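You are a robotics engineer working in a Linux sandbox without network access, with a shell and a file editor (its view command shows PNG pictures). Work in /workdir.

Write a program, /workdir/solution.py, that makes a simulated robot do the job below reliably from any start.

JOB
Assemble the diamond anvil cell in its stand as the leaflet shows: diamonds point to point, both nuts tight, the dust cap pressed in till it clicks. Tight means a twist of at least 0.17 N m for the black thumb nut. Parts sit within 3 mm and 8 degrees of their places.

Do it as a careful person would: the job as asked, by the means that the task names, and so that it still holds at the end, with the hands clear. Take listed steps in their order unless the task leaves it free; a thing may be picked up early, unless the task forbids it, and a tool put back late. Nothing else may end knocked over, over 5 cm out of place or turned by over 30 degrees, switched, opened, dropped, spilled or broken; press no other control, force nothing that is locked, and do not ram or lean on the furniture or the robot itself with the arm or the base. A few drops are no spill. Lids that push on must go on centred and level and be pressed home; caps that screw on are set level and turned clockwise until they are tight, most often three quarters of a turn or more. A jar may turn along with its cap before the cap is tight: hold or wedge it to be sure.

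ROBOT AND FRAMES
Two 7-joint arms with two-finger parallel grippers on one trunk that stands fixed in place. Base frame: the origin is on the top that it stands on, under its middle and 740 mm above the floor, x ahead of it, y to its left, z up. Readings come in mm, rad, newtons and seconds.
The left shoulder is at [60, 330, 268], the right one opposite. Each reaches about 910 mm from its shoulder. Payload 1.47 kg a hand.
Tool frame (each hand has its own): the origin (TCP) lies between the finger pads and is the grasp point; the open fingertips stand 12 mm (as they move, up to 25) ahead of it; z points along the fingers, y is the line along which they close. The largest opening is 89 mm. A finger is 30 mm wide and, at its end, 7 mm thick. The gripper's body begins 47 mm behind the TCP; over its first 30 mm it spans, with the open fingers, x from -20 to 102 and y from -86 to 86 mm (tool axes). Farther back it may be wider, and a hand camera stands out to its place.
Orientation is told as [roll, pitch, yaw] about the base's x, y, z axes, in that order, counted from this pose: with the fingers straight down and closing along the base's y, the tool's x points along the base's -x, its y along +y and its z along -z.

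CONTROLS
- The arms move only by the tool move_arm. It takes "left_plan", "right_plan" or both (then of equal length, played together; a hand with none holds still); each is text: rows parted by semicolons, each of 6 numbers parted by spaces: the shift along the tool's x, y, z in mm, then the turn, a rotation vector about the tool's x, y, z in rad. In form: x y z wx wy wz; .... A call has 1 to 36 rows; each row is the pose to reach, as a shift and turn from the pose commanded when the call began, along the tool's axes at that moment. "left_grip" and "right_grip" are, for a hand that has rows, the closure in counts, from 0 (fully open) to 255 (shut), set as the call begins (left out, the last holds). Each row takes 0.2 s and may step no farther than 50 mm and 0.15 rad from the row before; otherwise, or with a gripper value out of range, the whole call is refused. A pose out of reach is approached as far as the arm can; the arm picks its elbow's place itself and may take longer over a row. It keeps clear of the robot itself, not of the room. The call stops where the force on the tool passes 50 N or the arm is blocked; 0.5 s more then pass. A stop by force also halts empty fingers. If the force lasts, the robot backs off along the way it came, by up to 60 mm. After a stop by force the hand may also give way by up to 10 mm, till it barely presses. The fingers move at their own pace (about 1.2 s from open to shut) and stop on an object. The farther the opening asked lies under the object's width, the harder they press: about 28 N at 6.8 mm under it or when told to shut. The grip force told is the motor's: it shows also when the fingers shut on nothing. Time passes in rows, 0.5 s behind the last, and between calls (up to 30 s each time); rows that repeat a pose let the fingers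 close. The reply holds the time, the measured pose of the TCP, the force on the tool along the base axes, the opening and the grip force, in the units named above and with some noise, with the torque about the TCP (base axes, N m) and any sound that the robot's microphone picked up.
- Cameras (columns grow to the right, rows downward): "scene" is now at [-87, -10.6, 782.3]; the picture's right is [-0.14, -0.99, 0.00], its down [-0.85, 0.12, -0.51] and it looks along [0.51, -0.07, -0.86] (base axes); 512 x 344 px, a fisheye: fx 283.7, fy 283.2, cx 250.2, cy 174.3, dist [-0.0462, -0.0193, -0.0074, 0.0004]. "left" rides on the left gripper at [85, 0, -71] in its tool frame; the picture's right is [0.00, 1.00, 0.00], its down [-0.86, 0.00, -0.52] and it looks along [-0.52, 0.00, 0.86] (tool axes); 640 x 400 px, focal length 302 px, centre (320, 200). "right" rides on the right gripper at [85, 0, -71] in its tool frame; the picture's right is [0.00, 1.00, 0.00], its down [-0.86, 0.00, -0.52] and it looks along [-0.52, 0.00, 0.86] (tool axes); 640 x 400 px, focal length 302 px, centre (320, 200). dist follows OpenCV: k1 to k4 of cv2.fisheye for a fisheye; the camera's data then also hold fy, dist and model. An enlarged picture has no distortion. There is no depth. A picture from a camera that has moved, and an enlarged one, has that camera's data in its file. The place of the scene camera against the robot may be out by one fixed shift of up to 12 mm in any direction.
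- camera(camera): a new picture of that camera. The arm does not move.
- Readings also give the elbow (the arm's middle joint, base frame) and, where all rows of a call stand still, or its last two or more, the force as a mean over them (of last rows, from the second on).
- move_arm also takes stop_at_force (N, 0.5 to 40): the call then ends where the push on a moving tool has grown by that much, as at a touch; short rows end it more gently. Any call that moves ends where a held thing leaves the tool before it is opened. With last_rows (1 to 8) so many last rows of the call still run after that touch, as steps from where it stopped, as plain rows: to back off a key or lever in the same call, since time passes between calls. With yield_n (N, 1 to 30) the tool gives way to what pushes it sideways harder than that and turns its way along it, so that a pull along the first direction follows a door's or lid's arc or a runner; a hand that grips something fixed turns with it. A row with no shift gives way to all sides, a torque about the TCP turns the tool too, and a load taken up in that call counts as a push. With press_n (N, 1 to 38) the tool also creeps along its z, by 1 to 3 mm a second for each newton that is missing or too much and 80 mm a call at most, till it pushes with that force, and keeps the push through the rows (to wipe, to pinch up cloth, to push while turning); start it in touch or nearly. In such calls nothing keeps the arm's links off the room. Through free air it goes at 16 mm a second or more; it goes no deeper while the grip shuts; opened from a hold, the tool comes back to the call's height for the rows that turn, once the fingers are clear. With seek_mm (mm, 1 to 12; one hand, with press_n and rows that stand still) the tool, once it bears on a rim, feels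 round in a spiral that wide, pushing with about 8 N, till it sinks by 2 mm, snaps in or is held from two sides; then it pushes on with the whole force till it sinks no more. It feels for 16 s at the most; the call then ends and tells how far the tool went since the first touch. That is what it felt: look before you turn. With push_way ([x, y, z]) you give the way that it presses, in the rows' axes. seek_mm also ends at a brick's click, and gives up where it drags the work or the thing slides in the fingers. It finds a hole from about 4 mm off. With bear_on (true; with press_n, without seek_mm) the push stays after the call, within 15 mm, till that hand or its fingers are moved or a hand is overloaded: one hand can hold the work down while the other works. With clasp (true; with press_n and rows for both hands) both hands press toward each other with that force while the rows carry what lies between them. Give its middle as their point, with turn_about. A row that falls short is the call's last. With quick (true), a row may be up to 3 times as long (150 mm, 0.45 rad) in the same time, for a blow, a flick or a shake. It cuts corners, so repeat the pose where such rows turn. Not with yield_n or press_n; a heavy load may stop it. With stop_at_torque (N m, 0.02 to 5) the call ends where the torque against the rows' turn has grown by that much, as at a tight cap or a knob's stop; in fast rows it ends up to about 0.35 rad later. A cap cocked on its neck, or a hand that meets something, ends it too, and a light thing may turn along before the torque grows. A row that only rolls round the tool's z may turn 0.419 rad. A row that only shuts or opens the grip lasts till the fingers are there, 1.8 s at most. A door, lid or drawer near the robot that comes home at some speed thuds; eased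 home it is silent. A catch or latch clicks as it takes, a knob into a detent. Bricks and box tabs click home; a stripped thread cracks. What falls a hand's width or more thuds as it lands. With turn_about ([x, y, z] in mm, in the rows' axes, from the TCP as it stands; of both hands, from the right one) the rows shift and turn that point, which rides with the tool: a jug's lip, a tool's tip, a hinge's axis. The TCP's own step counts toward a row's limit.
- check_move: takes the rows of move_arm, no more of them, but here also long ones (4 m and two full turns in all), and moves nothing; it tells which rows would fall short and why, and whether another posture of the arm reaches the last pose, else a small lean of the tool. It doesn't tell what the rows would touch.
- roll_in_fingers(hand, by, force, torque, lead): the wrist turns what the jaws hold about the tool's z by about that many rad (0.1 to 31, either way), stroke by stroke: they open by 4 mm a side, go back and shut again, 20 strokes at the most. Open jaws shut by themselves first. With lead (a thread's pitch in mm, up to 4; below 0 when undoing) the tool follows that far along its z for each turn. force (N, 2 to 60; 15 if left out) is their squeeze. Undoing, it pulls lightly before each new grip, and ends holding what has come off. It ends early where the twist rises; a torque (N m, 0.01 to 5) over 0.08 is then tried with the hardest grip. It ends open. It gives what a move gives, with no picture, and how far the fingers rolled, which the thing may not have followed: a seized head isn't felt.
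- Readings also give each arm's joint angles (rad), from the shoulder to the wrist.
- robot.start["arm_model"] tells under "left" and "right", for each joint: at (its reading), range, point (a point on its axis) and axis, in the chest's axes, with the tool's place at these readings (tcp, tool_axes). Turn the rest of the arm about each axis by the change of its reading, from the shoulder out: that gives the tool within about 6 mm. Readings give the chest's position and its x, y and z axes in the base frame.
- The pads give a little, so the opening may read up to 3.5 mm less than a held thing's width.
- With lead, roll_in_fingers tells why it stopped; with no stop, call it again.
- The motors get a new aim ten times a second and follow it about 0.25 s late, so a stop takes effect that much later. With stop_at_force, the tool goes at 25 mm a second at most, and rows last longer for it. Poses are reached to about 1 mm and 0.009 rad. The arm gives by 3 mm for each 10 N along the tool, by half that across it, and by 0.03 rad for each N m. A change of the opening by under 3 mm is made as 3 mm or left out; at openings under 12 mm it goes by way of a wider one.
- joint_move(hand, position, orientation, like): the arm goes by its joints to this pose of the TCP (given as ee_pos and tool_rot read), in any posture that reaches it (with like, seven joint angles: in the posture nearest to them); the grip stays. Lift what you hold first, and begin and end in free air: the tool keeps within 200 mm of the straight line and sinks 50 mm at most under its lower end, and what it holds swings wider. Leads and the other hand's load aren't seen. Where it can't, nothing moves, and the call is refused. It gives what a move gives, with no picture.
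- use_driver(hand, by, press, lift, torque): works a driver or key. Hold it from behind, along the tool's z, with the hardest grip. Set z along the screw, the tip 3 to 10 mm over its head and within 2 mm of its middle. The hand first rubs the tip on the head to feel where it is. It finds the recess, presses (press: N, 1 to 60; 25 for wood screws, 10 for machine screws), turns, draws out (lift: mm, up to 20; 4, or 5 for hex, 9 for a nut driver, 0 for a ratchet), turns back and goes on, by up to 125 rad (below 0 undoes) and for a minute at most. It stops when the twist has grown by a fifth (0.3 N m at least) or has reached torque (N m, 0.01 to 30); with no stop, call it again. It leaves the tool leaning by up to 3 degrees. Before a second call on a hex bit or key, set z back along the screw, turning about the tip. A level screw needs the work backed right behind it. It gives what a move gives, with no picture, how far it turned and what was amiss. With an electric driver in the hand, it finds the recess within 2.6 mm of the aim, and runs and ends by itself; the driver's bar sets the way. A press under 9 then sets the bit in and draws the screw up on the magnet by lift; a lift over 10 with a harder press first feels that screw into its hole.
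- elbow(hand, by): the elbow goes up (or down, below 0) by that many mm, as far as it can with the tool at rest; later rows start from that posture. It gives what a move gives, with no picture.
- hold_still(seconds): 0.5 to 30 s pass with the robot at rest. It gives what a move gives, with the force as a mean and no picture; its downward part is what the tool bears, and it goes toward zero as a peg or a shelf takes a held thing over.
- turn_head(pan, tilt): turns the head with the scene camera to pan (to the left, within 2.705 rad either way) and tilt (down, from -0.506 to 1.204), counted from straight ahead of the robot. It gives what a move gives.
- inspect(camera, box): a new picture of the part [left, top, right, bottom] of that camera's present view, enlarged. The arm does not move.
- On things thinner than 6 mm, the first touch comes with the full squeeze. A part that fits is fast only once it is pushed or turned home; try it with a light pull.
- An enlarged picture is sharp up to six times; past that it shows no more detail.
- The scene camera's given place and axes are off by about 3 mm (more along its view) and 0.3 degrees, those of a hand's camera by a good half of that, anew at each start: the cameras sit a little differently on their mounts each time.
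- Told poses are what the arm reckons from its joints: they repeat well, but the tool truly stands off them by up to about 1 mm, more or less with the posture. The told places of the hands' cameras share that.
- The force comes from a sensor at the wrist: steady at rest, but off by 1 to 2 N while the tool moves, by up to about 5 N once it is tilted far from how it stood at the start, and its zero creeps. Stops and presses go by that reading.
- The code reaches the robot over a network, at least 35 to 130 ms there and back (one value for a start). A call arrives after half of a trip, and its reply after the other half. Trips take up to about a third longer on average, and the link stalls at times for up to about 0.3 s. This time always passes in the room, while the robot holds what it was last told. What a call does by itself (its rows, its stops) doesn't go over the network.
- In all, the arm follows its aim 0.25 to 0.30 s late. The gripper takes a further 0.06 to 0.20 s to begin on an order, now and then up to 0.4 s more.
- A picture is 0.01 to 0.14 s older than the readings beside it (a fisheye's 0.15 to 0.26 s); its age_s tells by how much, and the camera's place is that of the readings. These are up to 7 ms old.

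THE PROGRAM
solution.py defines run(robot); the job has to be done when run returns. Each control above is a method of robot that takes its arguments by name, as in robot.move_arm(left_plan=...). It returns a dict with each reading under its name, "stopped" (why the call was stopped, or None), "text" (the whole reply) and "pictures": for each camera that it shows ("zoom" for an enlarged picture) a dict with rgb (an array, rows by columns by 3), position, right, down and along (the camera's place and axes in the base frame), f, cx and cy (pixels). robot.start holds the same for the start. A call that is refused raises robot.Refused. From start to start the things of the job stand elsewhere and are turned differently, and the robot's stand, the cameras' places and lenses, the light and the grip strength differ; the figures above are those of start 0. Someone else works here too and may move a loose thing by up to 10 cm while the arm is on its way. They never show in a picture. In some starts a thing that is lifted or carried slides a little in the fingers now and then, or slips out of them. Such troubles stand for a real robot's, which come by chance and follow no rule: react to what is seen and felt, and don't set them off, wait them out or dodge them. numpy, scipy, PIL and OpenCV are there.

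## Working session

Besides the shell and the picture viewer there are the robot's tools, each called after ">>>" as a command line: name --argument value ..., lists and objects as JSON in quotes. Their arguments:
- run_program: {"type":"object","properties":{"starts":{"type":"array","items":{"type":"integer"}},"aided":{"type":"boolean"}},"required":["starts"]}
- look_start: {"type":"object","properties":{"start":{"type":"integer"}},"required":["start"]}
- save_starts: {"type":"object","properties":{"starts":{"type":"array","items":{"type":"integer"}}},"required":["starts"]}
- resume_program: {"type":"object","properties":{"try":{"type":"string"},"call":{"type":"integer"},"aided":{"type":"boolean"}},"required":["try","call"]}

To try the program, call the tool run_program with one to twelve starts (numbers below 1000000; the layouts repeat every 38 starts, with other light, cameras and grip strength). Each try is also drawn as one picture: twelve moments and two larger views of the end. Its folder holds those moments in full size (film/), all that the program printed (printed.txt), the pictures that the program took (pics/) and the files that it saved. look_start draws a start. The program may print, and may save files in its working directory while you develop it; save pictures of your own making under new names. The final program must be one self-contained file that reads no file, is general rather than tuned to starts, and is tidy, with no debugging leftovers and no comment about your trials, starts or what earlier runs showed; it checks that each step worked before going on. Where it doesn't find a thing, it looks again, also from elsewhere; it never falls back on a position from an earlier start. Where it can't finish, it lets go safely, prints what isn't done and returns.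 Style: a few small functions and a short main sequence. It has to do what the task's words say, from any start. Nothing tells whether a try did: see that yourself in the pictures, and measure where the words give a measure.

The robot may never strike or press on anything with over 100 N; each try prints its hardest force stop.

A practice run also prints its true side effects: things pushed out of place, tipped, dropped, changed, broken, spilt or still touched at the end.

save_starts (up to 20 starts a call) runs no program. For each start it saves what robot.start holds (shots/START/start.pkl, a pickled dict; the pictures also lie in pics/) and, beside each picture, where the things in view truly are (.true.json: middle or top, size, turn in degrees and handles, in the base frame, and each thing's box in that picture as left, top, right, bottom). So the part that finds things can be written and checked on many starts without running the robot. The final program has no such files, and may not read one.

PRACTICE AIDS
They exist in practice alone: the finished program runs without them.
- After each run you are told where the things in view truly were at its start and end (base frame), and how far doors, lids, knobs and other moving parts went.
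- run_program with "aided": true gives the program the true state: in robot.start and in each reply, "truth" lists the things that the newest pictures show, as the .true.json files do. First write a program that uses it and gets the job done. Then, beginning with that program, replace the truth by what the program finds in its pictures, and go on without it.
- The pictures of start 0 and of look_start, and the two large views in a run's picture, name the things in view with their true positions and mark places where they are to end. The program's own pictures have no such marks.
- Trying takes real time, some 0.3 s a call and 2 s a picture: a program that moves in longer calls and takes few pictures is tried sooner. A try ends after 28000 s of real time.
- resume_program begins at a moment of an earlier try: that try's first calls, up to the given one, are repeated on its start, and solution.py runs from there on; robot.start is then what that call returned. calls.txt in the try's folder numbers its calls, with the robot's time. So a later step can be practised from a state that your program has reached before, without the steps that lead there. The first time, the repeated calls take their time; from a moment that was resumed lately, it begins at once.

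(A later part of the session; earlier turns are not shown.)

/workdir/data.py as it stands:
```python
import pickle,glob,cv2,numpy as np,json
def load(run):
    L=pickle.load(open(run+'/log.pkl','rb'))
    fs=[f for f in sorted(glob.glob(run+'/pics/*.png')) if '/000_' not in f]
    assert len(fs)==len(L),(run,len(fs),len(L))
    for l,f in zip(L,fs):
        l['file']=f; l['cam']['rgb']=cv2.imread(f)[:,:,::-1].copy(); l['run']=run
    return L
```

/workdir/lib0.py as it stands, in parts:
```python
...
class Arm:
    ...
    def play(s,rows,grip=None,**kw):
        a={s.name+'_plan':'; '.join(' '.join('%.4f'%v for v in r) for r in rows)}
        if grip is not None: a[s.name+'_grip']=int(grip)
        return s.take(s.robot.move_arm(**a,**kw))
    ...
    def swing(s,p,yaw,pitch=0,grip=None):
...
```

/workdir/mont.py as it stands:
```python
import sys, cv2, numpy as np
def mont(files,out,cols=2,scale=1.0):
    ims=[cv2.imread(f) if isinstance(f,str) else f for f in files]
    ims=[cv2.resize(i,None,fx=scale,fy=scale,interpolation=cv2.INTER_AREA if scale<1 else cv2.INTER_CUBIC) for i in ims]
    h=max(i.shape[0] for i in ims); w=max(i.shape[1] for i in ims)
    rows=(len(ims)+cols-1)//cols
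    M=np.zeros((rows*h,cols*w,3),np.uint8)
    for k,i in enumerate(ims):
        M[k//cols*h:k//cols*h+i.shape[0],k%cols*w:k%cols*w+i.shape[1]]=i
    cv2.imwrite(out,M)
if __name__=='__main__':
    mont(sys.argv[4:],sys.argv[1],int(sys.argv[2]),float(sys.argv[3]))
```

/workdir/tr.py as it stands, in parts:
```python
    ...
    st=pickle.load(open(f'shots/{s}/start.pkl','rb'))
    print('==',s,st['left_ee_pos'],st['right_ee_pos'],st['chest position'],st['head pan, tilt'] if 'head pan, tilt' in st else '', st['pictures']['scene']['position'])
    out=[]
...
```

```bash
cd /workdir; cat lib0.py > solution.py; cat >> solution.py <<'EOF'
def run(robot):
    L=Arm(robot,'left'); R=Arm(robot,'right')
    L.swing([330,250,260],np.pi)
    D=[]; rng=np.random.default_rng(0)
    R.swing([307,-47,150],3.8); R.play([np.zeros(6)]*3)
    p,M=R.p.copy(),R.R.copy()
    for mode,n in (('x',14),('xyz',24),('rot',14),('all',20),('small',24),('force',14)):
        for k in range(n):
            row=np.zeros(6); s=(-1)**k
            if mode=='x': row[0]=s*rng.uniform(2,8)
            if mode in('xyz','all','force'): row[:3]=s*rng.uniform(2,8,3)
            if mode in('rot','all'): row[3:]=s*rng.uniform(.02,.05,3)
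            if mode=='small': row[:3]=rng.uniform(-1,1,3)
            R.play([row]*2,**({'stop_at_force':10} if mode=='force' else {}))
            p=p+M@row[:3]; M=M@Rot.from_rotvec(row[3:]).as_matrix()
            D.append((mode,row,p,M,R.p,R.R,R.q))
    pickle.dump(D,open('d.pkl','wb'))
EOF
```

```text
(no output)
```

>>> run_program --starts '[0]' --aided true

```text
start 0: the program ran to its end; ended at 132 s after 115 calls; force stops 0; side effects: none; picture: runs/010_start0/film.png
truly, at the start (base frame, mm): blue loading stand middle [307.0, -47.0, 13.0], turned -21.0 degrees; diamond anvil middle [283.0, -191.0, 16.0], turned 90.0 degrees; studded platen middle [245.0, 227.0, 38.0], turned 2.0 degrees; drilled platen middle [254.0, 141.0, 14.0], turned -177.0 degrees; diamond anvil middle [344.0, -237.0, 18.0], turned 89.0 degrees; copper gasket ring middle [268.0, -243.0, 15.0], turned -58.0 degrees; guide pin middle [401.0, -189.0, 38.0], turned 89.0 degrees; blue spring stack middle [450.0, -151.0, 5.0], turned -3.0 degrees; guide pin middle [400.0, -237.0, 38.0], turned 89.0 degrees; blue spring stack middle [358.0, -296.0, 13.0], turned 104.0 degrees; black thumb nut middle [444.0, -359.0, 9.0], turned -132.0 degrees; black thumb nut middle [444.0, -313.0, 9.0], turned 9.0 degrees; sponge middle [552.0, -588.0, 126.0]; lint-free cloth middle [358.0, -584.0, 111.0], its own corners [[453.0, -649.0, 111.0], [424.0, -495.0, 112.0], [269.0, -521.0, 113.0], [298.0, -675.0, 111.0]], 100% lying open; sponge middle [662.0, -589.0, 126.0]; anvil cell leaflet middle [599.0, -12.0, 133.0], turned -90.0 degrees
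truly, at the end (base frame, mm): blue loading stand middle [307.0, -47.0, 13.0], turned -21.0 degrees; brass rocker middle [250.0, -181.0, 14.0], turned 168.0 degrees; diamond anvil middle [283.0, -191.0, 16.0], turned 90.0 degrees; studded platen middle [245.0, 227.0, 38.0], turned 2.0 degrees; drilled platen middle [254.0, 141.0, 14.0], turned -177.0 degrees; diamond anvil middle [344.0, -237.0, 18.0], turned 89.0 degrees; copper gasket ring middle [268.0, -243.0, 15.0], turned -58.0 degrees; guide pin middle [401.0, -189.0, 38.0], turned 89.0 degrees; blue spring stack middle [450.0, -151.0, 5.0], turned -3.0 degrees; guide pin middle [400.0, -237.0, 38.0], turned 89.0 degrees; blue spring stack middle [358.0, -296.0, 13.0], turned 104.0 degrees; black thumb nut middle [444.0, -359.0, 9.0], turned -132.0 degrees; black thumb nut middle [444.0, -313.0, 9.0], turned 9.0 degrees; red dust cap middle [185.0, -344.0, 9.0], turned 28.0 degrees; platen board middle [355.0, 136.0, 4.0], turned -87.0 degrees; anvil board middle [336.0, -261.0, 11.0], turned -91.0 degrees
```

```bash
cd /workdir; python3 - <<'EOF'
import pickle,glob,numpy as np
from scipy.spatial.transform import Rotation as Rot
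D=pickle.load(open(sorted(glob.glob('runs/*'))[-1]+'/d.pkl','rb'))
f=lambda v:' '.join('%.1f'%x for x in v)
last=None; c={}
for mode,row,p,M,P,R,q in D:
    c[mode]=c.get(mode,0)+1
    if last is not None and c[mode]<(14 if mode=='small' else 9): print(mode,'cmd',f(row[:3]),'|did',f(M.T@(P-last)),'|err',f(M.T@(P-p)),'|',' '.join('%.0f'%x for x in 1000*Rot.from_matrix(M.T@R).as_rotvec()))
    last=P
for m in c:
    E=np.array([np.r_[M.T@(P-p),1000*Rot.from_matrix(M.T@R).as_rotvec()] for mode,row,p,M,P,R,q in D if mode==m]); print(m,f(E.mean(0)),'|',f(E.std(0)))
EOF
```

```text
x cmd -3.6 0.0 0.0 |did -3.1 0.0 -0.5 |err 0.3 0.3 -0.1 | 0 0 0
x cmd 2.2 0.0 0.0 |did 1.5 -0.2 0.2 |err -0.4 0.1 0.1 | 0 0 0
x cmd -2.1 0.0 0.0 |did -1.3 0.1 -0.2 |err 0.4 0.2 -0.1 | 0 0 0
x cmd 6.9 0.0 0.0 |did 6.6 -0.1 0.3 |err 0.1 0.1 0.2 | 0 0 0
x cmd -7.5 0.0 0.0 |did -7.7 0.2 -0.2 |err -0.1 0.4 -0.0 | 0 0 0
x cmd 5.6 0.0 0.0 |did 5.9 0.1 0.2 |err 0.2 0.5 0.2 | 0 0 0
x cmd -6.4 0.0 0.0 |did -6.9 -0.0 -0.4 |err -0.4 0.5 -0.2 | 0 0 0
xyz cmd 6.4 3.1 7.2 |did 6.0 2.5 6.6 |err -0.3 -0.2 -0.4 | 0 0 0
xyz cmd -5.2 -3.8 -4.5 |did -4.9 -3.0 -4.3 |err 0.1 0.6 -0.2 | 0 0 0
xyz cmd 2.2 2.7 6.0 |did 1.4 2.2 6.5 |err -0.7 0.1 0.3 | 0 0 0
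xyz cmd -5.9 -5.7 -4.3 |did -5.4 -5.3 -4.3 |err -0.2 0.5 0.3 | 0 0 0
xyz cmd 8.0 7.9 6.1 |did 8.3 8.0 5.8 |err 0.1 0.6 -0.0 | 0 0 0
xyz cmd -5.9 -6.1 -4.3 |did -6.5 -6.2 -4.4 |err -0.5 0.5 -0.1 | 0 0 0
xyz cmd 2.8 6.3 5.2 |did 3.0 6.0 5.3 |err -0.3 0.1 0.1 | 0 0 0
xyz cmd -3.9 -4.9 -7.3 |did -3.5 -4.6 -7.4 |err 0.1 0.5 0.0 | 0 0 0
rot cmd 0.0 0.0 0.0 |did 0.1 0.4 -0.5 |err -0.1 0.4 0.2 | 0 -6 -6
rot cmd 0.0 0.0 0.0 |did 0.2 0.2 -0.2 |err 0.2 0.5 -0.0 | 3 -2 -5
rot cmd 0.0 0.0 0.0 |did -0.1 0.0 -0.3 |err 0.1 0.5 -0.3 | 1 3 -5
rot cmd 0.0 0.0 0.0 |did 0.2 -0.2 0.1 |err 0.2 0.3 -0.2 | -3 -0 -3
rot cmd 0.0 0.0 0.0 |did -0.5 0.5 0.3 |err -0.3 0.8 0.1 | 1 -3 -6
rot cmd 0.0 0.0 0.0 |did 0.6 -0.2 -0.1 |err 0.2 0.6 0.0 | 2 -1 -1
rot cmd 0.0 0.0 0.0 |did -0.4 0.3 0.1 |err -0.1 0.9 0.1 | 5 -2 -4
rot cmd 0.0 0.0 0.0 |did 0.0 -0.6 0.2 |err -0.2 0.3 0.3 | 0 2 -4
all cmd 2.7 3.7 5.5 |did 2.7 3.7 5.1 |err -0.1 0.3 -0.2 | -2 -5 -3
all cmd -3.7 -4.5 -6.9 |did -3.9 -4.2 -7.0 |err -0.1 0.4 -0.3 | 2 4 -5
all cmd 5.3 5.6 7.1 |did 5.4 5.7 7.9 |err 0.0 0.6 0.5 | -2 -3 -4
all cmd -2.3 -6.9 -4.5 |did -2.5 -7.4 -5.2 |err -0.4 -0.0 0.0 | -1 0 -4
all cmd 2.5 5.9 3.6 |did 2.9 6.4 2.9 |err 0.0 0.4 -0.6 | 2 -5 -8
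all cmd -7.2 -2.4 -4.3 |did -7.8 -3.0 -3.9 |err -0.5 -0.0 -0.4 | -2 0 -6
all cmd 6.7 3.9 3.6 |did 6.8 5.0 4.1 |err -0.3 1.2 -0.0 | 3 -3 -2
all cmd -4.1 -8.0 -3.9 |did -3.2 -9.0 -3.9 |err 0.3 0.2 0.0 | 2 0 -6
small cmd -0.9 0.7 -0.2 |did -0.9 0.6 -0.1 |err -0.6 0.8 0.0 | 2 -1 -4
small cmd -0.3 1.0 0.6 |did 0.6 0.6 1.2 |err 0.4 0.4 0.7 | 2 -1 -4
small cmd -0.0 -0.2 0.8 |did 0.0 -0.0 -0.1 |err 0.4 0.6 -0.2 | 2 0 -4
small cmd -0.8 0.4 0.6 |did -1.6 -0.1 0.9 |err -0.3 0.1 0.2 | 2 0 -4
small cmd 0.6 -0.4 0.6 |did 0.5 -0.5 0.1 |err -0.4 -0.0 -0.3 | 2 -1 -4
small cmd -0.5 -0.3 -0.2 |did 0.0 0.0 0.0 |err 0.2 0.3 -0.1 | 2 0 -4
small cmd 0.1 -0.8 -0.2 |did -0.6 -0.8 -0.1 |err -0.5 0.2 -0.0 | 2 0 -4
small cmd -1.0 0.5 0.7 |did -0.8 0.7 1.1 |err -0.3 0.5 0.4 | 2 0 -4
small cmd -0.7 0.4 0.6 |did -0.4 0.7 -0.2 |err -0.0 0.7 -0.5 | 2 0 -4
small cmd 1.0 0.7 -0.2 |did 1.2 0.1 0.4 |err 0.2 0.2 0.0 | 2 -1 -4
small cmd 1.0 0.9 0.0 |did 0.5 1.1 0.2 |err -0.3 0.3 0.2 | 2 -1 -4
small cmd 0.5 0.8 -0.0 |did 0.7 0.4 -0.1 |err -0.0 -0.1 0.2 | 2 -1 -4
small cmd 0.7 0.4 -0.4 |did 0.7 1.1 -0.9 |err -0.1 0.5 -0.3 | 2 0 -4
force cmd 5.4 4.9 7.4 |did 4.7 4.6 6.8 |err 0.1 -0.1 0.1 | 2 -2 -4
force cmd -2.5 -6.2 -4.0 |did -3.0 -5.8 -4.2 |err -0.4 0.3 -0.1 | 2 -2 -4
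force cmd 3.1 6.0 4.2 |did 3.5 5.9 4.6 |err -0.0 0.1 0.3 | 2 -2 -4
force cmd -4.0 -7.7 -3.2 |did -4.6 -7.9 -3.5 |err -0.6 -0.1 0.0 | 2 -2 -4
force cmd 5.1 2.1 3.0 |did 6.0 2.2 2.7 |err 0.2 0.0 -0.3 | 2 1 -4
force cmd -7.3 -6.7 -5.3 |did -7.0 -6.7 -4.3 |err 0.5 0.0 0.8 | 2 -2 -4
force cmd 3.3 5.3 2.1 |did 3.1 5.6 1.3 |err 0.3 0.3 -0.0 | 2 -2 -4
force cmd -6.3 -6.3 -5.9 |did -6.7 -6.5 -5.1 |err -0.0 0.1 0.8 | 2 0 -4
x 0.0 0.3 0.1 0.0 0.0 0.0 | 0.3 0.2 0.2 0.0 0.0 0.0
xyz -0.2 0.2 0.0 0.0 0.0 0.0 | 0.2 0.3 0.3 0.0 0.0 0.0
rot -0.1 0.6 0.0 0.9 -0.6 -3.4 | 0.2 0.2 0.3 1.7 2.7 1.8
all -0.2 0.5 -0.1 0.1 -1.0 -3.6 | 0.2 0.4 0.3 2.1 2.8 2.0
small -0.0 0.4 0.1 2.4 -0.9 -4.3 | 0.4 0.2 0.3 0.0 0.9 0.0
force 0.1 0.0 0.1 2.4 -0.6 -4.3 | 0.3 0.2 0.3 0.0 1.3 0.0
```

```bash
cd /workdir; cat lib0.py > solution.py; cat >> solution.py <<'EOF'
def run(robot):
    L=Arm(robot,'left'); R=Arm(robot,'right')
    L.swing([330,250,260],np.pi)
    D=[]; rng=np.random.default_rng(0)
    R.swing([307,-47,180],3.8); R.play([np.zeros(6)]*3)
    p,M=R.p.copy(),R.R.copy()
    for k in range(12):
        lat=rng.uniform(-.6,.6,2)
        for tag,row,kw in (('up',[0,0,-20 if k else -1],{}),('lat',[*lat,5],{}),('dn',[0,0,5],{}),('dn',[0,0,5],{'stop_at_force':5}),('dn',[0,0,5],{'stop_at_force':5})):
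            row=np.r_[row,0,0,0].astype(float)
            R.play([row*(i+1)/5 for i in range(5)] if kw else [row],**kw)
            p=p+M@row[:3]
            D.append((tag,row,p,M,R.p,R.R,R.q))
    pickle.dump(D,open('d.pkl','wb'))
EOF
```

```text
(no output)
```

>>> run_program --starts '[0]' --aided true

```text
start 0: the program ran to its end; ended at 85 s after 65 calls; force stops 0; side effects: none; picture: runs/011_start0/film.png
truly, at the start (base frame, mm): blue loading stand middle [307.0, -47.0, 13.0], turned -21.0 degrees; diamond anvil middle [283.0, -191.0, 16.0], turned 90.0 degrees; studded platen middle [245.0, 227.0, 38.0], turned 2.0 degrees; drilled platen middle [254.0, 141.0, 14.0], turned -177.0 degrees; diamond anvil middle [344.0, -237.0, 18.0], turned 89.0 degrees; copper gasket ring middle [268.0, -243.0, 15.0], turned -58.0 degrees; guide pin middle [401.0, -189.0, 38.0], turned 89.0 degrees; blue spring stack middle [450.0, -151.0, 5.0], turned -3.0 degrees; guide pin middle [400.0, -237.0, 38.0], turned 89.0 degrees; blue spring stack middle [358.0, -296.0, 13.0], turned 104.0 degrees; black thumb nut middle [444.0, -359.0, 9.0], turned -132.0 degrees; black thumb nut middle [444.0, -313.0, 9.0], turned 9.0 degrees; sponge middle [552.0, -588.0, 126.0]; lint-free cloth middle [358.0, -584.0, 111.0], its own corners [[453.0, -649.0, 111.0], [424.0, -495.0, 112.0], [269.0, -521.0, 113.0], [298.0, -675.0, 111.0]], 100% lying open; sponge middle [662.0, -589.0, 126.0]; anvil cell leaflet middle [599.0, -12.0, 133.0], turned -90.0 degrees
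truly, at the end (base frame, mm): blue loading stand middle [307.0, -47.0, 13.0], turned -21.0 degrees; brass rocker middle [250.0, -181.0, 14.0], turned 168.0 degrees; diamond anvil middle [283.0, -191.0, 16.0], turned 90.0 degrees; studded platen middle [245.0, 227.0, 38.0], turned 2.0 degrees; drilled platen middle [254.0, 141.0, 14.0], turned -177.0 degrees; diamond anvil middle [344.0, -237.0, 18.0], turned 89.0 degrees; copper gasket ring middle [268.0, -243.0, 15.0], turned -58.0 degrees; guide pin middle [401.0, -189.0, 38.0], turned 89.0 degrees; blue spring stack middle [450.0, -151.0, 5.0], turned -3.0 degrees; guide pin middle [400.0, -237.0, 38.0], turned 89.0 degrees; blue spring stack middle [358.0, -296.0, 13.0], turned 104.0 degrees; black thumb nut middle [444.0, -359.0, 9.0], turned -132.0 degrees; black thumb nut middle [444.0, -313.0, 9.0], turned 9.0 degrees; red dust cap middle [185.0, -344.0, 9.0], turned 28.0 degrees; platen board middle [355.0, 136.0, 4.0], turned -87.0 degrees; anvil board middle [336.0, -261.0, 11.0], turned -91.0 degrees
```

```bash
cd /workdir; python3 - <<'EOF'
import pickle,glob,numpy as np
D=pickle.load(open(sorted(glob.glob('runs/*'))[-1]+'/d.pkl','rb'))
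f=lambda v:' '.join('%.1f'%x for x in v)
for i in range(0,len(D),5):
    print('lat',f(D[i+1][1][:2]),'| err',' | '.join(f(M.T@(P-p)) for t,row,p,M,P,R,q in D[i:i+5]))
EOF
```

```text
lat 0.2 -0.3 | err -0.1 0.1 -0.1 | 0.6 -0.2 -0.6 | 0.4 -0.5 -0.7 | -0.0 -0.2 -0.8 | 0.5 -0.3 -0.2
lat -0.6 -0.6 | err -0.2 -0.0 0.0 | 0.1 -0.7 -0.2 | 0.1 -0.5 -0.8 | 0.1 -0.6 -0.8 | 0.6 -0.6 -0.3
lat 0.4 0.5 | err -0.0 -0.2 -1.0 | 0.3 -0.3 -0.5 | 0.7 -0.1 -0.3 | 0.1 -0.1 -0.5 | 0.5 0.1 -0.2
lat 0.1 0.3 | err 0.2 0.1 -0.7 | 0.3 -0.6 -0.2 | 0.1 -0.3 -0.6 | -0.1 -0.3 0.0 | 0.2 -0.4 -0.5
lat 0.1 0.5 | err 0.1 -0.2 -0.2 | 0.5 -0.6 -0.2 | 0.6 -0.3 -0.7 | 0.3 -0.6 0.1 | 0.5 -0.6 -0.4
lat 0.4 -0.6 | err 0.5 -0.3 -1.2 | 0.6 -0.4 -0.7 | 0.4 -1.2 -0.5 | 0.6 -0.2 -0.5 | 0.0 -0.8 -0.3
lat 0.4 -0.6 | err -0.1 -0.4 -0.5 | 0.6 -0.7 -0.6 | 0.8 -0.7 -0.8 | 0.2 -0.6 0.0 | 0.5 -0.4 -0.7
lat 0.3 -0.4 | err -0.3 -0.3 -0.2 | 0.3 -0.6 -0.9 | 0.6 -0.7 -0.5 | 0.4 -0.4 0.3 | 0.7 -0.5 -0.7
lat 0.4 0.0 | err -0.0 -0.5 -0.4 | 0.1 -0.6 0.0 | 0.2 -0.3 -0.5 | -0.1 -0.4 0.2 | 0.2 -0.1 -0.5
lat -0.2 -0.1 | err 0.1 -1.1 -0.2 | 0.4 -0.6 -1.1 | 0.5 -0.8 -0.7 | 0.2 -0.7 0.0 | 0.3 -0.4 -0.7
lat -0.6 -0.5 | err 0.2 -0.8 -0.2 | 0.1 -0.9 -0.9 | 0.3 -0.6 -0.4 | 0.0 -0.6 0.2 | 0.3 -0.5 0.0
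lat 0.2 0.2 | err 0.0 -0.4 -0.2 | 0.1 -0.8 -0.7 | 0.4 -0.6 -0.5 | -0.1 -0.6 -0.4 | 0.2 -0.4 0.1
```

```bash
cd /workdir
mkdir -p src; cat > src/a_head.py <<'EOF'
"""Assemble the diamond anvil cell in its loading stand, in the leaflet's order.

Every thing is found by fitting a model of its edges to pictures from the hand cameras.
Lengths are in mm, angles in rad; a pose is a 4 x 4 matrix in the base frame.
"""
import cv2
import numpy as np
from scipy import ndimage
from scipy.spatial.transform import Rotation

PI = np.pi
UP = np.array([0.0, 0.0, 1.0])


class Trouble(Exception):
    """A step did not work out as planned."""


# ---------------------------------------------------------------- geometry

def pose(at=(0, 0, 0), turn=(0, 0, 0)):
    """The pose with this origin and this rotation vector."""
    T = np.eye(4)
    T[:3, :3] = Rotation.from_rotvec(turn).as_matrix()
    T[:3, 3] = at
    return T


def spin(angle):
    return pose(turn=(0, 0, angle))


def shifted(T, by):
    return pose(by) @ T


def moved_to(T, at):
    return shifted(T, np.asarray(at) - T[:3, 3])


def apply(T, points):
    return np.asarray(points) @ T[:3, :3].T + T[:3, 3]


def rotvec(T):
    return Rotation.from_matrix(T[:3, :3]).as_rotvec()


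def unit(v):
    return v / np.maximum(np.linalg.norm(v, axis=-1, keepdims=True), 1e-9)


def wrap(angle, period=2 * PI):
    return (angle + period / 2) % period - period / 2


def heading(v):
    return np.arctan2(v[1], v[0])


def tilt(T):
    return np.arccos(np.clip(T[2, 2], -1, 1))


def apart(a, b):
    """Level distance between two points."""
    return np.hypot(a[0] - b[0], a[1] - b[1])


def leaning(angle, toward):
    """The rotation that leans the z axis by an angle toward a heading."""
    return pose(turn=angle * np.array([-np.sin(toward), np.cos(toward), 0]))


def leanings(angles, spacing):
    """Rotations that spread the z axis evenly over the cones of these angles."""
    return [leaning(a, h) for a in angles
            for h in np.linspace(0, 2 * PI, max(1, round(2 * PI * np.sin(a) / spacing)), endpoint=False)]


inv, norm = np.linalg.inv, np.linalg.norm

EOF
cat > src/b_solid.py <<'EOF'

# ---------------------------------------------------------------- shapes

ALONG = (np.arange(8) + 0.5) / 8


def line(a, b, piece=12):
    """A straight edge as pieces of eight points each."""
    n = int(np.ceil(norm(np.subtract(b, a)) / piece - 0.25)) or 1
    return np.add(a, ((np.arange(n)[:, None] + ALONG) / n)[..., None] * np.subtract(b, a))


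def circle(x, y, z, r):
    n = 16 if r > 6.2 else 8
    a = (np.arange(n)[:, None] + ALONG) * 2 * PI / n
    return np.stack([x + r * np.cos(a), y + r * np.sin(a), z + 0 * a], -1)


def rectangle(x, y, z, dx, dy):
    c = [(x - dx, y - dy, z), (x + dx, y - dy, z), (x + dx, y + dy, z), (x - dx, y + dy, z)]
    return np.concatenate([line(c[i - 1], c[i]) for i in range(4)])


class Solid:
    """Turned pieces (x, y, outline of r and z), blocks (x, y, half x, half y, foot, top) and marks on them."""

    def __init__(self, turned=(), blocks=(), marks=()):
        self.turned = [(x, y, np.array(o, float)) for x, y, o in turned]
        self.blocks = list(blocks)
        edges = list(marks) + [circle(x, y, z, r) for x, y, o in self.turned for r, z in o if r > 0]
        edges += [rectangle(x, y, top, dx, dy) for x, y, dx, dy, _, top in blocks]
        self.creases = np.concatenate(edges)
        self.sections = [self.section(o) for _, _, o in self.turned]

    @staticmethod
    def section(outline):
        """The filled outline on a grid of 0.1 mm, a little shrunk, and the height of its first row."""
        foot = outline[:, 1].min() - 0.5
        cells = np.round((outline - (0, foot)) * 10).astype(np.int32)
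        grid = cv2.fillPoly(np.zeros(cells.max(0)[::-1] + 5, np.uint8), [cells], 1)
        return cv2.erode(grid, np.ones((5, 5), np.uint8)) > 0, foot

    def contains(self, p):
        hit = np.zeros(p.shape[:-1], bool)
        for (x, y, _), (grid, foot) in zip(self.turned, self.sections):
            r = np.minimum(np.hypot(p[..., 0] - x, p[..., 1] - y) * 10 + 0.5, grid.shape[1] - 1)
            hit |= grid[np.clip((p[..., 2] - foot) * 10 + 0.5, 0, len(grid) - 1).astype(int), r.astype(int)]
        for x, y, dx, dy, foot, top in self.blocks:
            hit |= (abs(p - (x, y, (foot + top) / 2)) < (dx - 0.15, dy - 0.15, (top - foot) / 2 - 0.15)).all(-1)
        return hit

    def hides(self, points, eye, depths=np.geomspace(0.4, 30, 16)):
        return self.contains(points[:, None] + depths[:, None] * unit(eye - points)[:, None]).any(1)

    def edges(self, eye):
        """The pieces of edge that show from a point of view."""
        edges = [self.creases]
        for x, y, outline in self.turned:
            for (r, top), (r2, foot) in zip(outline, outline[1:]):
                if r == r2 and top - foot > 3:
                    half = np.arccos(min(1, r / max(apart(eye, (x, y)), 1e-6)))
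                    for a in heading(eye - (x, y, 0)) + np.array([half, -half]):
                        at = (x + r * np.cos(a), y + r * np.sin(a))
                        edges.append(line((*at, foot), (*at, top), 6))
        edges = np.concatenate(edges)
        return edges[~self.hides(edges[:, [1, 6]].reshape(-1, 3), eye).reshape(-1, 2).any(1)]

EOF
cat > src/d_vision.py <<'EOF'

# ---------------------------------------------------------------- seeing

class View:
    """A picture, with the pose of its camera and the things (solid, pose) that stand in its way."""

    def __init__(self, picture, mount, blockers=()):
        self.rgb = picture["rgb"].astype(np.float32)
        self.f, self.middle = picture["f"], np.array([picture["cx"], picture["cy"]]) - 0.5
        self.told = pose(picture["position"])
        self.told[:3, :3] = Rotation.from_matrix(np.transpose([picture[k] for k in ("right", "down", "along")])).as_matrix()
        self.camera = self.told @ mount
        self.blockers = list(blockers)

    def project(self, points):
        p = apply(inv(self.camera), points)
        return self.middle + self.f * p[..., :2] / np.maximum(p[..., 2:], 1)

    def sample(self, pixels, image=None):
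        flat = pixels.reshape(len(pixels), -1, 2).astype(np.float32)
        found = cv2.remap(self.rgb if image is None else image, flat, None, cv2.INTER_LINEAR,
                          borderMode=cv2.BORDER_REPLICATE)
        return found.reshape(*pixels.shape[:-1], 3)

    def shows(self, points):
        """Which of these points lie in the picture, with nothing known in front of them."""
        pixels = self.project(points)
        seen = ((pixels > 3) & (pixels < np.array(self.rgb.shape[1::-1]) - 4)).all(-1)
        for solid, T in self.blockers:
            local, eye = apply(inv(T), points), apply(inv(T), self.camera[:3, 3])
            seen &= ~solid.hides(local, eye, np.r_[0.5:30:1.5, 30:norm(eye - local.mean(0)) - 50:4])
        return seen

    def edges(self, solid, T):
        """The solid's visible pieces of edge, in its own frame."""
        edges = solid.edges(apply(inv(T), self.camera[:3, 3]))
        return edges[self.shows(apply(T, edges[:, [0, 7]].reshape(-1, 3))).reshape(-1, 2).all(1)]

    def plan(self, centre, half, cell):
        """The picture as it falls on the level plane through a point; rows run along x, columns along y."""
        steps = np.arange(-round(half / cell), round(half / cell) + 1) * cell
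        points = np.stack([*np.meshgrid(steps, steps, indexing="ij"), np.zeros((len(steps),) * 2)], -1) + centre
        blur = 0.4 * cell * self.f / norm(self.camera[:3, 3] - centre)
        return self.sample(self.project(points), cv2.GaussianBlur(self.rgb, (0, 0), blur)), points


def edge_maps(image):
    """How plainly an edge runs across each of eight directions at each pixel, from 0 to 1."""
    image = cv2.GaussianBlur(np.log(image + 15), (0, 0), 0.7)
    down, across = np.gradient(image, axis=(0, 1))
    slopes = [norm(down * np.cos(a) + across * np.sin(a), axis=-1) for a in np.arange(8) * PI / 8]
    maps = [np.maximum(slopes[k] - slopes[k - 4], 0) for k in range(8)]
    return np.array([m / (m + 0.06) for m in maps], np.float32)


def search(solid, views, turns, centre, reach, rises, cell):
    """For each rotation the place near centre where the solid's edges match best, as (score, pose), best first."""
    n = round(reach / cell)
    half = reach + 1.5 * norm(solid.creases, axis=-1).max() + 2 * max(np.abs(rises))
    maps = [edge_maps(view.plan(centre, half, cell)[0]) for view in views]
    size, found = maps[0].shape[1], []
    for turn in turns:
        T, total = moved_to(turn, centre), 0
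        for view, m in zip(views, maps):
            eye = view.camera[:3, 3]
            points = apply(T, solid.edges(apply(inv(T), eye))[:, 1::2])
            flat = ((eye + (points - eye) * (centre[2] - eye[2]) / (points[..., 2:] - eye[2]) - centre) / cell)[..., :2]
            run = np.gradient(flat, axis=1).reshape(-1, 2)
            way = np.round(np.arctan2(run[:, 0], -run[:, 1]) * 8 / PI).astype(int) % 8
            slides = np.round(np.outer(rises, (centre - eye)[:2] / (eye[2] - centre[2])) / cell).astype(int)
            k = n + np.abs(slides).max()
            at = np.clip(np.round(flat.reshape(-1, 2)).astype(int) + size // 2 - k, 0, size - 2 * k - 1)
            windows = np.lib.stride_tricks.sliding_window_view(m, (2 * k + 1,) * 2, (1, 2))
            score = np.tensordot(norm(run, axis=1).astype(np.float32) * cell, windows[way, at[:, 0], at[:, 1]] - 0.25, 1)
            total = total + np.array([score[a:a + 2 * n + 1, b:b + 2 * n + 1] for a, b in slides + k - n])
        z, x, y = np.unravel_index(total.argmax(), total.shape)
        found.append((total.max(), shifted(T, ((x - n) * cell, (y - n) * cell, rises[z]))))
    return sorted(found, key=lambda f: -f[0])


def match_edges(view, points, slack):
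    """Look across each piece of edge for the real one: its normal, how far off it lies (px) and how plain it is."""
    pixels = view.project(points)
    scale = view.f / norm(points.mean((0, 1)) - view.camera[:3, 3])
    normals = unit(np.gradient(pixels, axis=1))[..., ::-1] * (1, -1)
    steps = np.arange(-np.ceil(5 * slack * scale) - 8, np.ceil(5 * slack * scale) + 9) / 2
    colours = view.sample(pixels[:, :, None] + steps[:, None] * normals[:, :, None]).mean(1)
    width = max(1.6, 0.5 * slack * scale)
    slope = norm(ndimage.gaussian_filter1d(colours, width, axis=1, order=1, mode="nearest"), axis=-1) * (width + 2)
    contrast = slope / (ndimage.gaussian_filter1d(colours.mean(-1), 2 * width, axis=1, mode="nearest") + 15)
    plain = (contrast ** 2 / (contrast ** 2 + 0.05 ** 2))[:, 1:-1]
    left, mid, right = slope[:, :-2], slope[:, 1:-1], slope[:, 2:]
    offsets = steps[1:-1] + 0.25 * (right - left) / np.maximum(2 * mid - left - right, 1e-6)
    merit = (mid > left) & (mid >= right)
    merit = merit * plain * np.exp(-0.5 * (offsets / max(slack * scale, 0.9)) ** 2)
    best = merit.argmax(1)[:, None]
    merit, offsets = np.take_along_axis(merit, best, 1)[:, 0], np.take_along_axis(offsets, best, 1)[:, 0]
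    return normals[:, 3:5].mean(1), np.where(merit > 0, offsets, 0), merit, norm(pixels[:, 7] - pixels[:, 0], axis=1) / scale


def nudged(T, step):
    """A pose shifted by step[:3] and turned about its own origin by step[3:], along the base's axes."""
    return moved_to(pose(turn=step[3:]) @ T, T[:3, 3] + step[:3])


def edge_equations(view, solid, T, slack):
    """Weighted linear equations for a nudge of the solid and of the camera, and the edges' merits and lengths."""
    points = apply(T, view.edges(solid, T))
    if len(points) < 3:
        return np.zeros((0, 13)), np.zeros(0), np.zeros(0)
    normals, offsets, merit, lengths = match_edges(view, points, slack)
    mid = points[:, 3:5].mean(1)
    p = apply(inv(view.camera), mid)
    own = view.f / p[:, 2:] * np.c_[normals, -(normals * p[:, :2]).sum(1) / p[:, 2]]
    pull = own @ view.camera[:3, :3].T
    rows = np.c_[pull, np.cross(mid - T[:3, 3], pull), -own, -np.cross(p, own), offsets]
    return rows * (np.sqrt(merit) * p[:, 2] / view.f / max(slack, 0.1))[:, None], merit, lengths


def fit(solid, views, T, slack=1.0, free=(5, 5, 5, 0.5, 0.5, 0.5)):
    """Draw a pose onto the pictures' edges; free is how far it may stray. Gives the pose, a score and the share matched."""
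    moved, stiff = np.zeros(6), np.diag(1 / np.square(free))
    for s in [*np.geomspace(slack, 0.15, 7), 0.12, 0.12]:
        rows, merit, lengths = map(np.concatenate, zip(*[edge_equations(v, solid, T, s) for v in views]))
        step = np.linalg.solve(rows[:, :6].T @ rows[:, :6] + stiff, rows[:, :6].T @ rows[:, 12] - stiff @ moved)
        T, moved = nudged(T, step), moved + step
    return T, (merit - 0.35) @ lengths, merit @ lengths / max(lengths.sum(), 1)

EOF
cat > src/c_models.py <<'EOF'

def turned(*outline, marks=()):
    return Solid([(0, 0, outline)], marks=marks)


ROCKER = turned((0, 2), (8.3, 2), (8.3, 5.3), (9, 6), (11, 6), (11, -5.3), (10.3, -6), (0, -6))
ANVIL = turned((0, 8), (7, 8), (8, 7), (8, -7), (7, -8), (0, -8), marks=[circle(0, 0, 8, 5.9)])
GASKET = turned((3.6, 1.2), (8.4, 1.2), (8.4, 5.8), (9.6, 7), (12, 7), (12, -7), (9.6, -7), (8.4, -5.8), (8.4, -1.2), (3.6, -1.2))
SPRING = turned((3.5, 3.6), (4.4, 4.5), (7.8, 4.5), (7.8, -4.5), (4.4, -4.5), (3.5, -3.6))
NUT = turned((3, 6.3), (4.2, 7.5), (12.2, 7.5), (12.2, -2), (7, -2), (7, -7.5), (4.2, -7.5), (3, -6.3))
CAP = turned((0, 9.5), (8, 9.5), (9, 8.5), (9, -3.5), (4.7, -3.5), (4.7, -8.5), (3.8, -9.5), (0, -9.5))
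PIN = turned((0, 30), (3, 30), (4, 29), (4, -29), (3, -30), (0, -30))
EOF
cat > dev.py <<'EOF'
import glob,pickle,time
for _f in ['a_head','b_solid','c_models','d_vision']: exec(open(f'/workdir/src/{_f}.py').read())
from data import load
from mont import mont
np.set_printoptions(precision=2,suppress=True,linewidth=160)
def draw(view,items,col=(0,255,0),gamma=.7,scale=1):
    im=(255*(view.rgb[:,:,::-1]/255)**gamma).astype('u1').copy()
    im=cv2.resize(im,None,fx=scale,fy=scale,interpolation=cv2.INTER_CUBIC)
    for solid,T in items:
        for p in view.project(apply(T,view.edges(solid,T)))[:,1::2].reshape(-1,2):
            cv2.circle(im,tuple(np.round(((p+.5)*scale-.5)*16).astype(int)),10,col,-1,cv2.LINE_AA,4)
    return im
def pairs(pattern='runs/007*'):
    out=[]
    for run in sorted(glob.glob(pattern)):
        L=[l for l in load(run) if 'thing' in l]
        for a,b in zip(L[::2],L[1::2]): out.append((run[14:],a['thing'],[View(a['cam'],np.eye(4)),View(b['cam'],np.eye(4))],a['hand']))
    return out
EOF
cat > t1.py <<'EOF'
from dev import *
M={'rocker':ROCKER,'anvil':ANVIL,'ring':GASKET,'stack':SPRING,'nut':NUT,'cap':CAP}
TURNS=leanings(np.linspace(0,PI,13),.26); print(len(TURNS))
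res=[]
for s,t,views,hand in pairs():
    k=t['name'].split()[-1]
    if k not in M: continue
    t0=time.time(); c=np.array([t['centre'][0]+2,t['centre'][1]-2,11.])
    F=search(M[k],views,TURNS,c,7,np.arange(-8,10,1.),.4); t1=time.time()
    R=sorted([fit(M[k],views,T,.6) for _,T in F[:6]],key=lambda r:-r[1]); T,sc,sh=R[0]
    tl=np.degrees(tilt(T)); bad=abs(tl-t['tilt'])>6 and not(k in('ring','stack') and abs(180-tl-t['tilt'])<6)
    if bad or norm(T[:3,3]-t['centre'])>4 or sh<.5: print(s,k,t['tilt'],'->%.0f'%tl,T[:3,3]-t['centre'],'sc %.0f sh %.2f  %.1fs %.1fs'%(sc,sh,t1-t0,time.time()-t1),'BAD' if bad else '')
    res.append((s,k,T,bad))
pickle.dump(res,open('t1.pkl','wb')); print(len(res))
EOF
time python3 t1.py
```

```text
184
0 nut 11 ->14 [-2.26 -2.4   2.15] sc 20 sh 0.42  1.4s 0.3s 
0 cap 0 ->2 [-0.17 -3.1   0.31] sc 4 sh 0.37  1.2s 0.2s 
0 nut 12 ->16 [ 0.83 -4.1   1.18] sc 21 sh 0.43  1.1s 0.2s 
0 ring 0 ->179 [ 1.58 -0.99  2.7 ] sc 49 sh 0.45  1.1s 0.3s 
0 anvil 180 ->176 [-0.1  -3.04 -0.86] sc 26 sh 0.47  0.9s 0.2s 
0 anvil 0 ->15 [ 1.28 -1.99  3.08] sc 1 sh 0.35  0.9s 0.2s BAD
0 stack 0 ->1 [3.1  0.72 6.08] sc 30 sh 0.48  1.2s 0.2s 
1 cap 0 ->9 [-1.    1.24 -3.37] sc -1 sh 0.35  1.2s 0.2s BAD
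1 nut 0 ->3 [ 1.05  1.39 -4.03] sc 22 sh 0.43  0.8s 0.3s 
1 anvil 180 ->177 [-0.3   1.19 -2.15] sc 23 sh 0.46  0.8s 0.2s 
1 rocker 0 ->0 [-0.74  1.52 -1.32] sc 58 sh 0.49  0.9s 0.3s 
1 anvil 0 ->2 [-0.09  1.07 -3.57] sc 37 sh 0.48  0.7s 0.4s 
1 ring 0 ->180 [-0.98  0.15 -2.62] sc 42 sh 0.44  1.6s 0.6s 
1 nut 180 ->179 [-0.67  0.61 -4.34] sc 42 sh 0.46  2.1s 0.5s 
11 cap 0 ->10 [-0.99 -1.02  2.85] sc -9 sh 0.31  0.9s 0.5s BAD
11 stack 0 ->172 [-0.24 -0.27  2.77] sc 46 sh 0.55  1.4s 0.5s BAD
11 ring 0 ->2 [-0.09 -0.34  3.58] sc 44 sh 0.44  0.7s 0.3s 
11 nut 57 ->60 [-0.14 -0.51  4.06] sc 58 sh 0.56  0.8s 0.2s 
11 anvil 180 ->180 [-0.21 -0.65  2.28] sc 30 sh 0.49  0.8s 0.2s 
11 anvil 0 ->2 [ 0.82 -0.15  1.6 ] sc 28 sh 0.45  1.0s 0.2s 
17 cap 90 ->91 [0.01 0.99 1.87] sc -1 sh 0.35  0.7s 0.2s 
17 nut 53 ->45 [-1.16  0.69 -0.48] sc 28 sh 0.45  1.0s 0.2s BAD
17 stack 90 ->93 [0.33 0.25 3.47] sc 24 sh 0.49  1.0s 0.3s 
17 stack 0 ->5 [-0.12  0.01  2.54] sc 29 sh 0.48  0.9s 0.3s 
17 rocker 32 ->31 [-0.27  0.1   2.99] sc 35 sh 0.44  1.7s 0.2s 
17 anvil 163 ->165 [-1.35  0.93  3.42] sc 7 sh 0.38  0.6s 0.2s 
2 cap 0 ->10 [-0.11 -0.61  0.86] sc 31 sh 0.47  1.1s 0.2s BAD
2 rocker 37 ->35 [-0.07  0.45  1.94] sc 22 sh 0.41  0.9s 0.2s 
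3 cap 0 ->4 [ 1.46  1.69 -2.19] sc -9 sh 0.31  0.6s 0.2s 
3 stack 0 ->167 [ 0.63  1.75 -0.18] sc 3 sh 0.36  0.6s 0.2s BAD
3 nut 0 ->3 [ 0.76  1.74 -2.24] sc 20 sh 0.42  1.0s 0.2s 
3 stack 47 ->47 [-2.38 -0.47 -4.14] sc 36 sh 0.51  0.8s 0.3s 
3 ring 0 ->15 [ 0.09  1.61 -0.89] sc -18 sh 0.31  0.8s 0.3s BAD
3 anvil 180 ->88 [-1.61  2.13 -4.04] sc 0 sh 0.35  0.8s 0.3s BAD
3 rocker 0 ->2 [-1.05  1.63 -2.77] sc 25 sh 0.41  1.0s 0.3s 
3 nut 48 ->47 [-1.24  1.38  0.87] sc 29 sh 0.45  1.9s 0.2s 
3 anvil 0 ->2 [-1.15  0.66 -3.61] sc 21 sh 0.42  0.7s 0.2s 
5 nut 12 ->15 [-0.14  1.71  1.81] sc 38 sh 0.49  1.6s 0.5s 
5 cap 0 ->10 [-0.11  1.87  1.2 ] sc 8 sh 0.38  1.1s 0.2s BAD
5 nut 90 ->89 [-1.26  2.44  1.71] sc 28 sh 0.46  0.8s 0.3s 
5 ring 0 ->1 [-0.88  2.79 -1.85] sc 54 sh 0.46  0.8s 0.3s 
5 rocker 0 ->179 [0.26 2.09 1.58] sc 12 sh 0.39  0.6s 0.3s BAD
8 cap 90 ->89 [ 0.65 -0.03 -0.92] sc -5 sh 0.33  0.6s 0.2s 
8 rocker 29 ->29 [-0.68  0.24  1.19] sc 29 sh 0.42  1.4s 0.3s 
8 anvil 90 ->91 [-0.05 -1.13 -0.63] sc 29 sh 0.47  0.8s 0.3s 
72
real	1m39.416s
user	2m16.468s
sys	0m1.567s
```

```bash
cd /workdir; cat > t2.py <<'EOF'
from dev import *
L=[l for l in pairs('runs/007_start1') if 'platen' in l[1]['name'] or 'stand' in l[1]['name']]
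def ortho(v,c,yaw,z,hx,hy,px):
    X,Y=np.meshgrid(np.arange(-hx*px,hx*px)/px,np.arange(-hy*px,hy*px)/px)
    T=pose((c[0],c[1],z),(0,0,yaw)); im=v.sample(v.project(apply(T,np.stack([X,-Y,0*X],-1))))
    im=(255*(im[:,:,::-1]/255)**.7).astype('u1').copy()
    for k in range(-hx//10*10,hx,10): cv2.line(im,(int((k+hx)*px),0),(int((k+hx)*px),2*hy*px),(0,255,0) if k else (0,0,255),1)
    for k in range(-hy//10*10,hy,10): cv2.line(im,(0,int((k+hy)*px)),(2*hx*px,int((k+hy)*px)),(0,255,0) if k else (0,0,255),1)
    return im
ims=[]
for s,t,views,h in L:
    if 'stand' in t['name']:
        for v in views: ims.append(ortho(v,t['centre'],np.radians(t['yaw']),25,80,55,5))
L0=load('runs/007_start1')
v=View(L0[2]['cam'],np.eye(4)); ims.append(ortho(v,(318,-238),0,8,200,130,2))
for s,t,views,h in L:
    if 'stud' in t['name']: ims.append(ortho(views[0],t['centre'],np.radians(t['yaw']),20,66,45,6))
mont(ims,'v/a.png',2)
EOF
python3 t2.py
```

```text
(no output)
```

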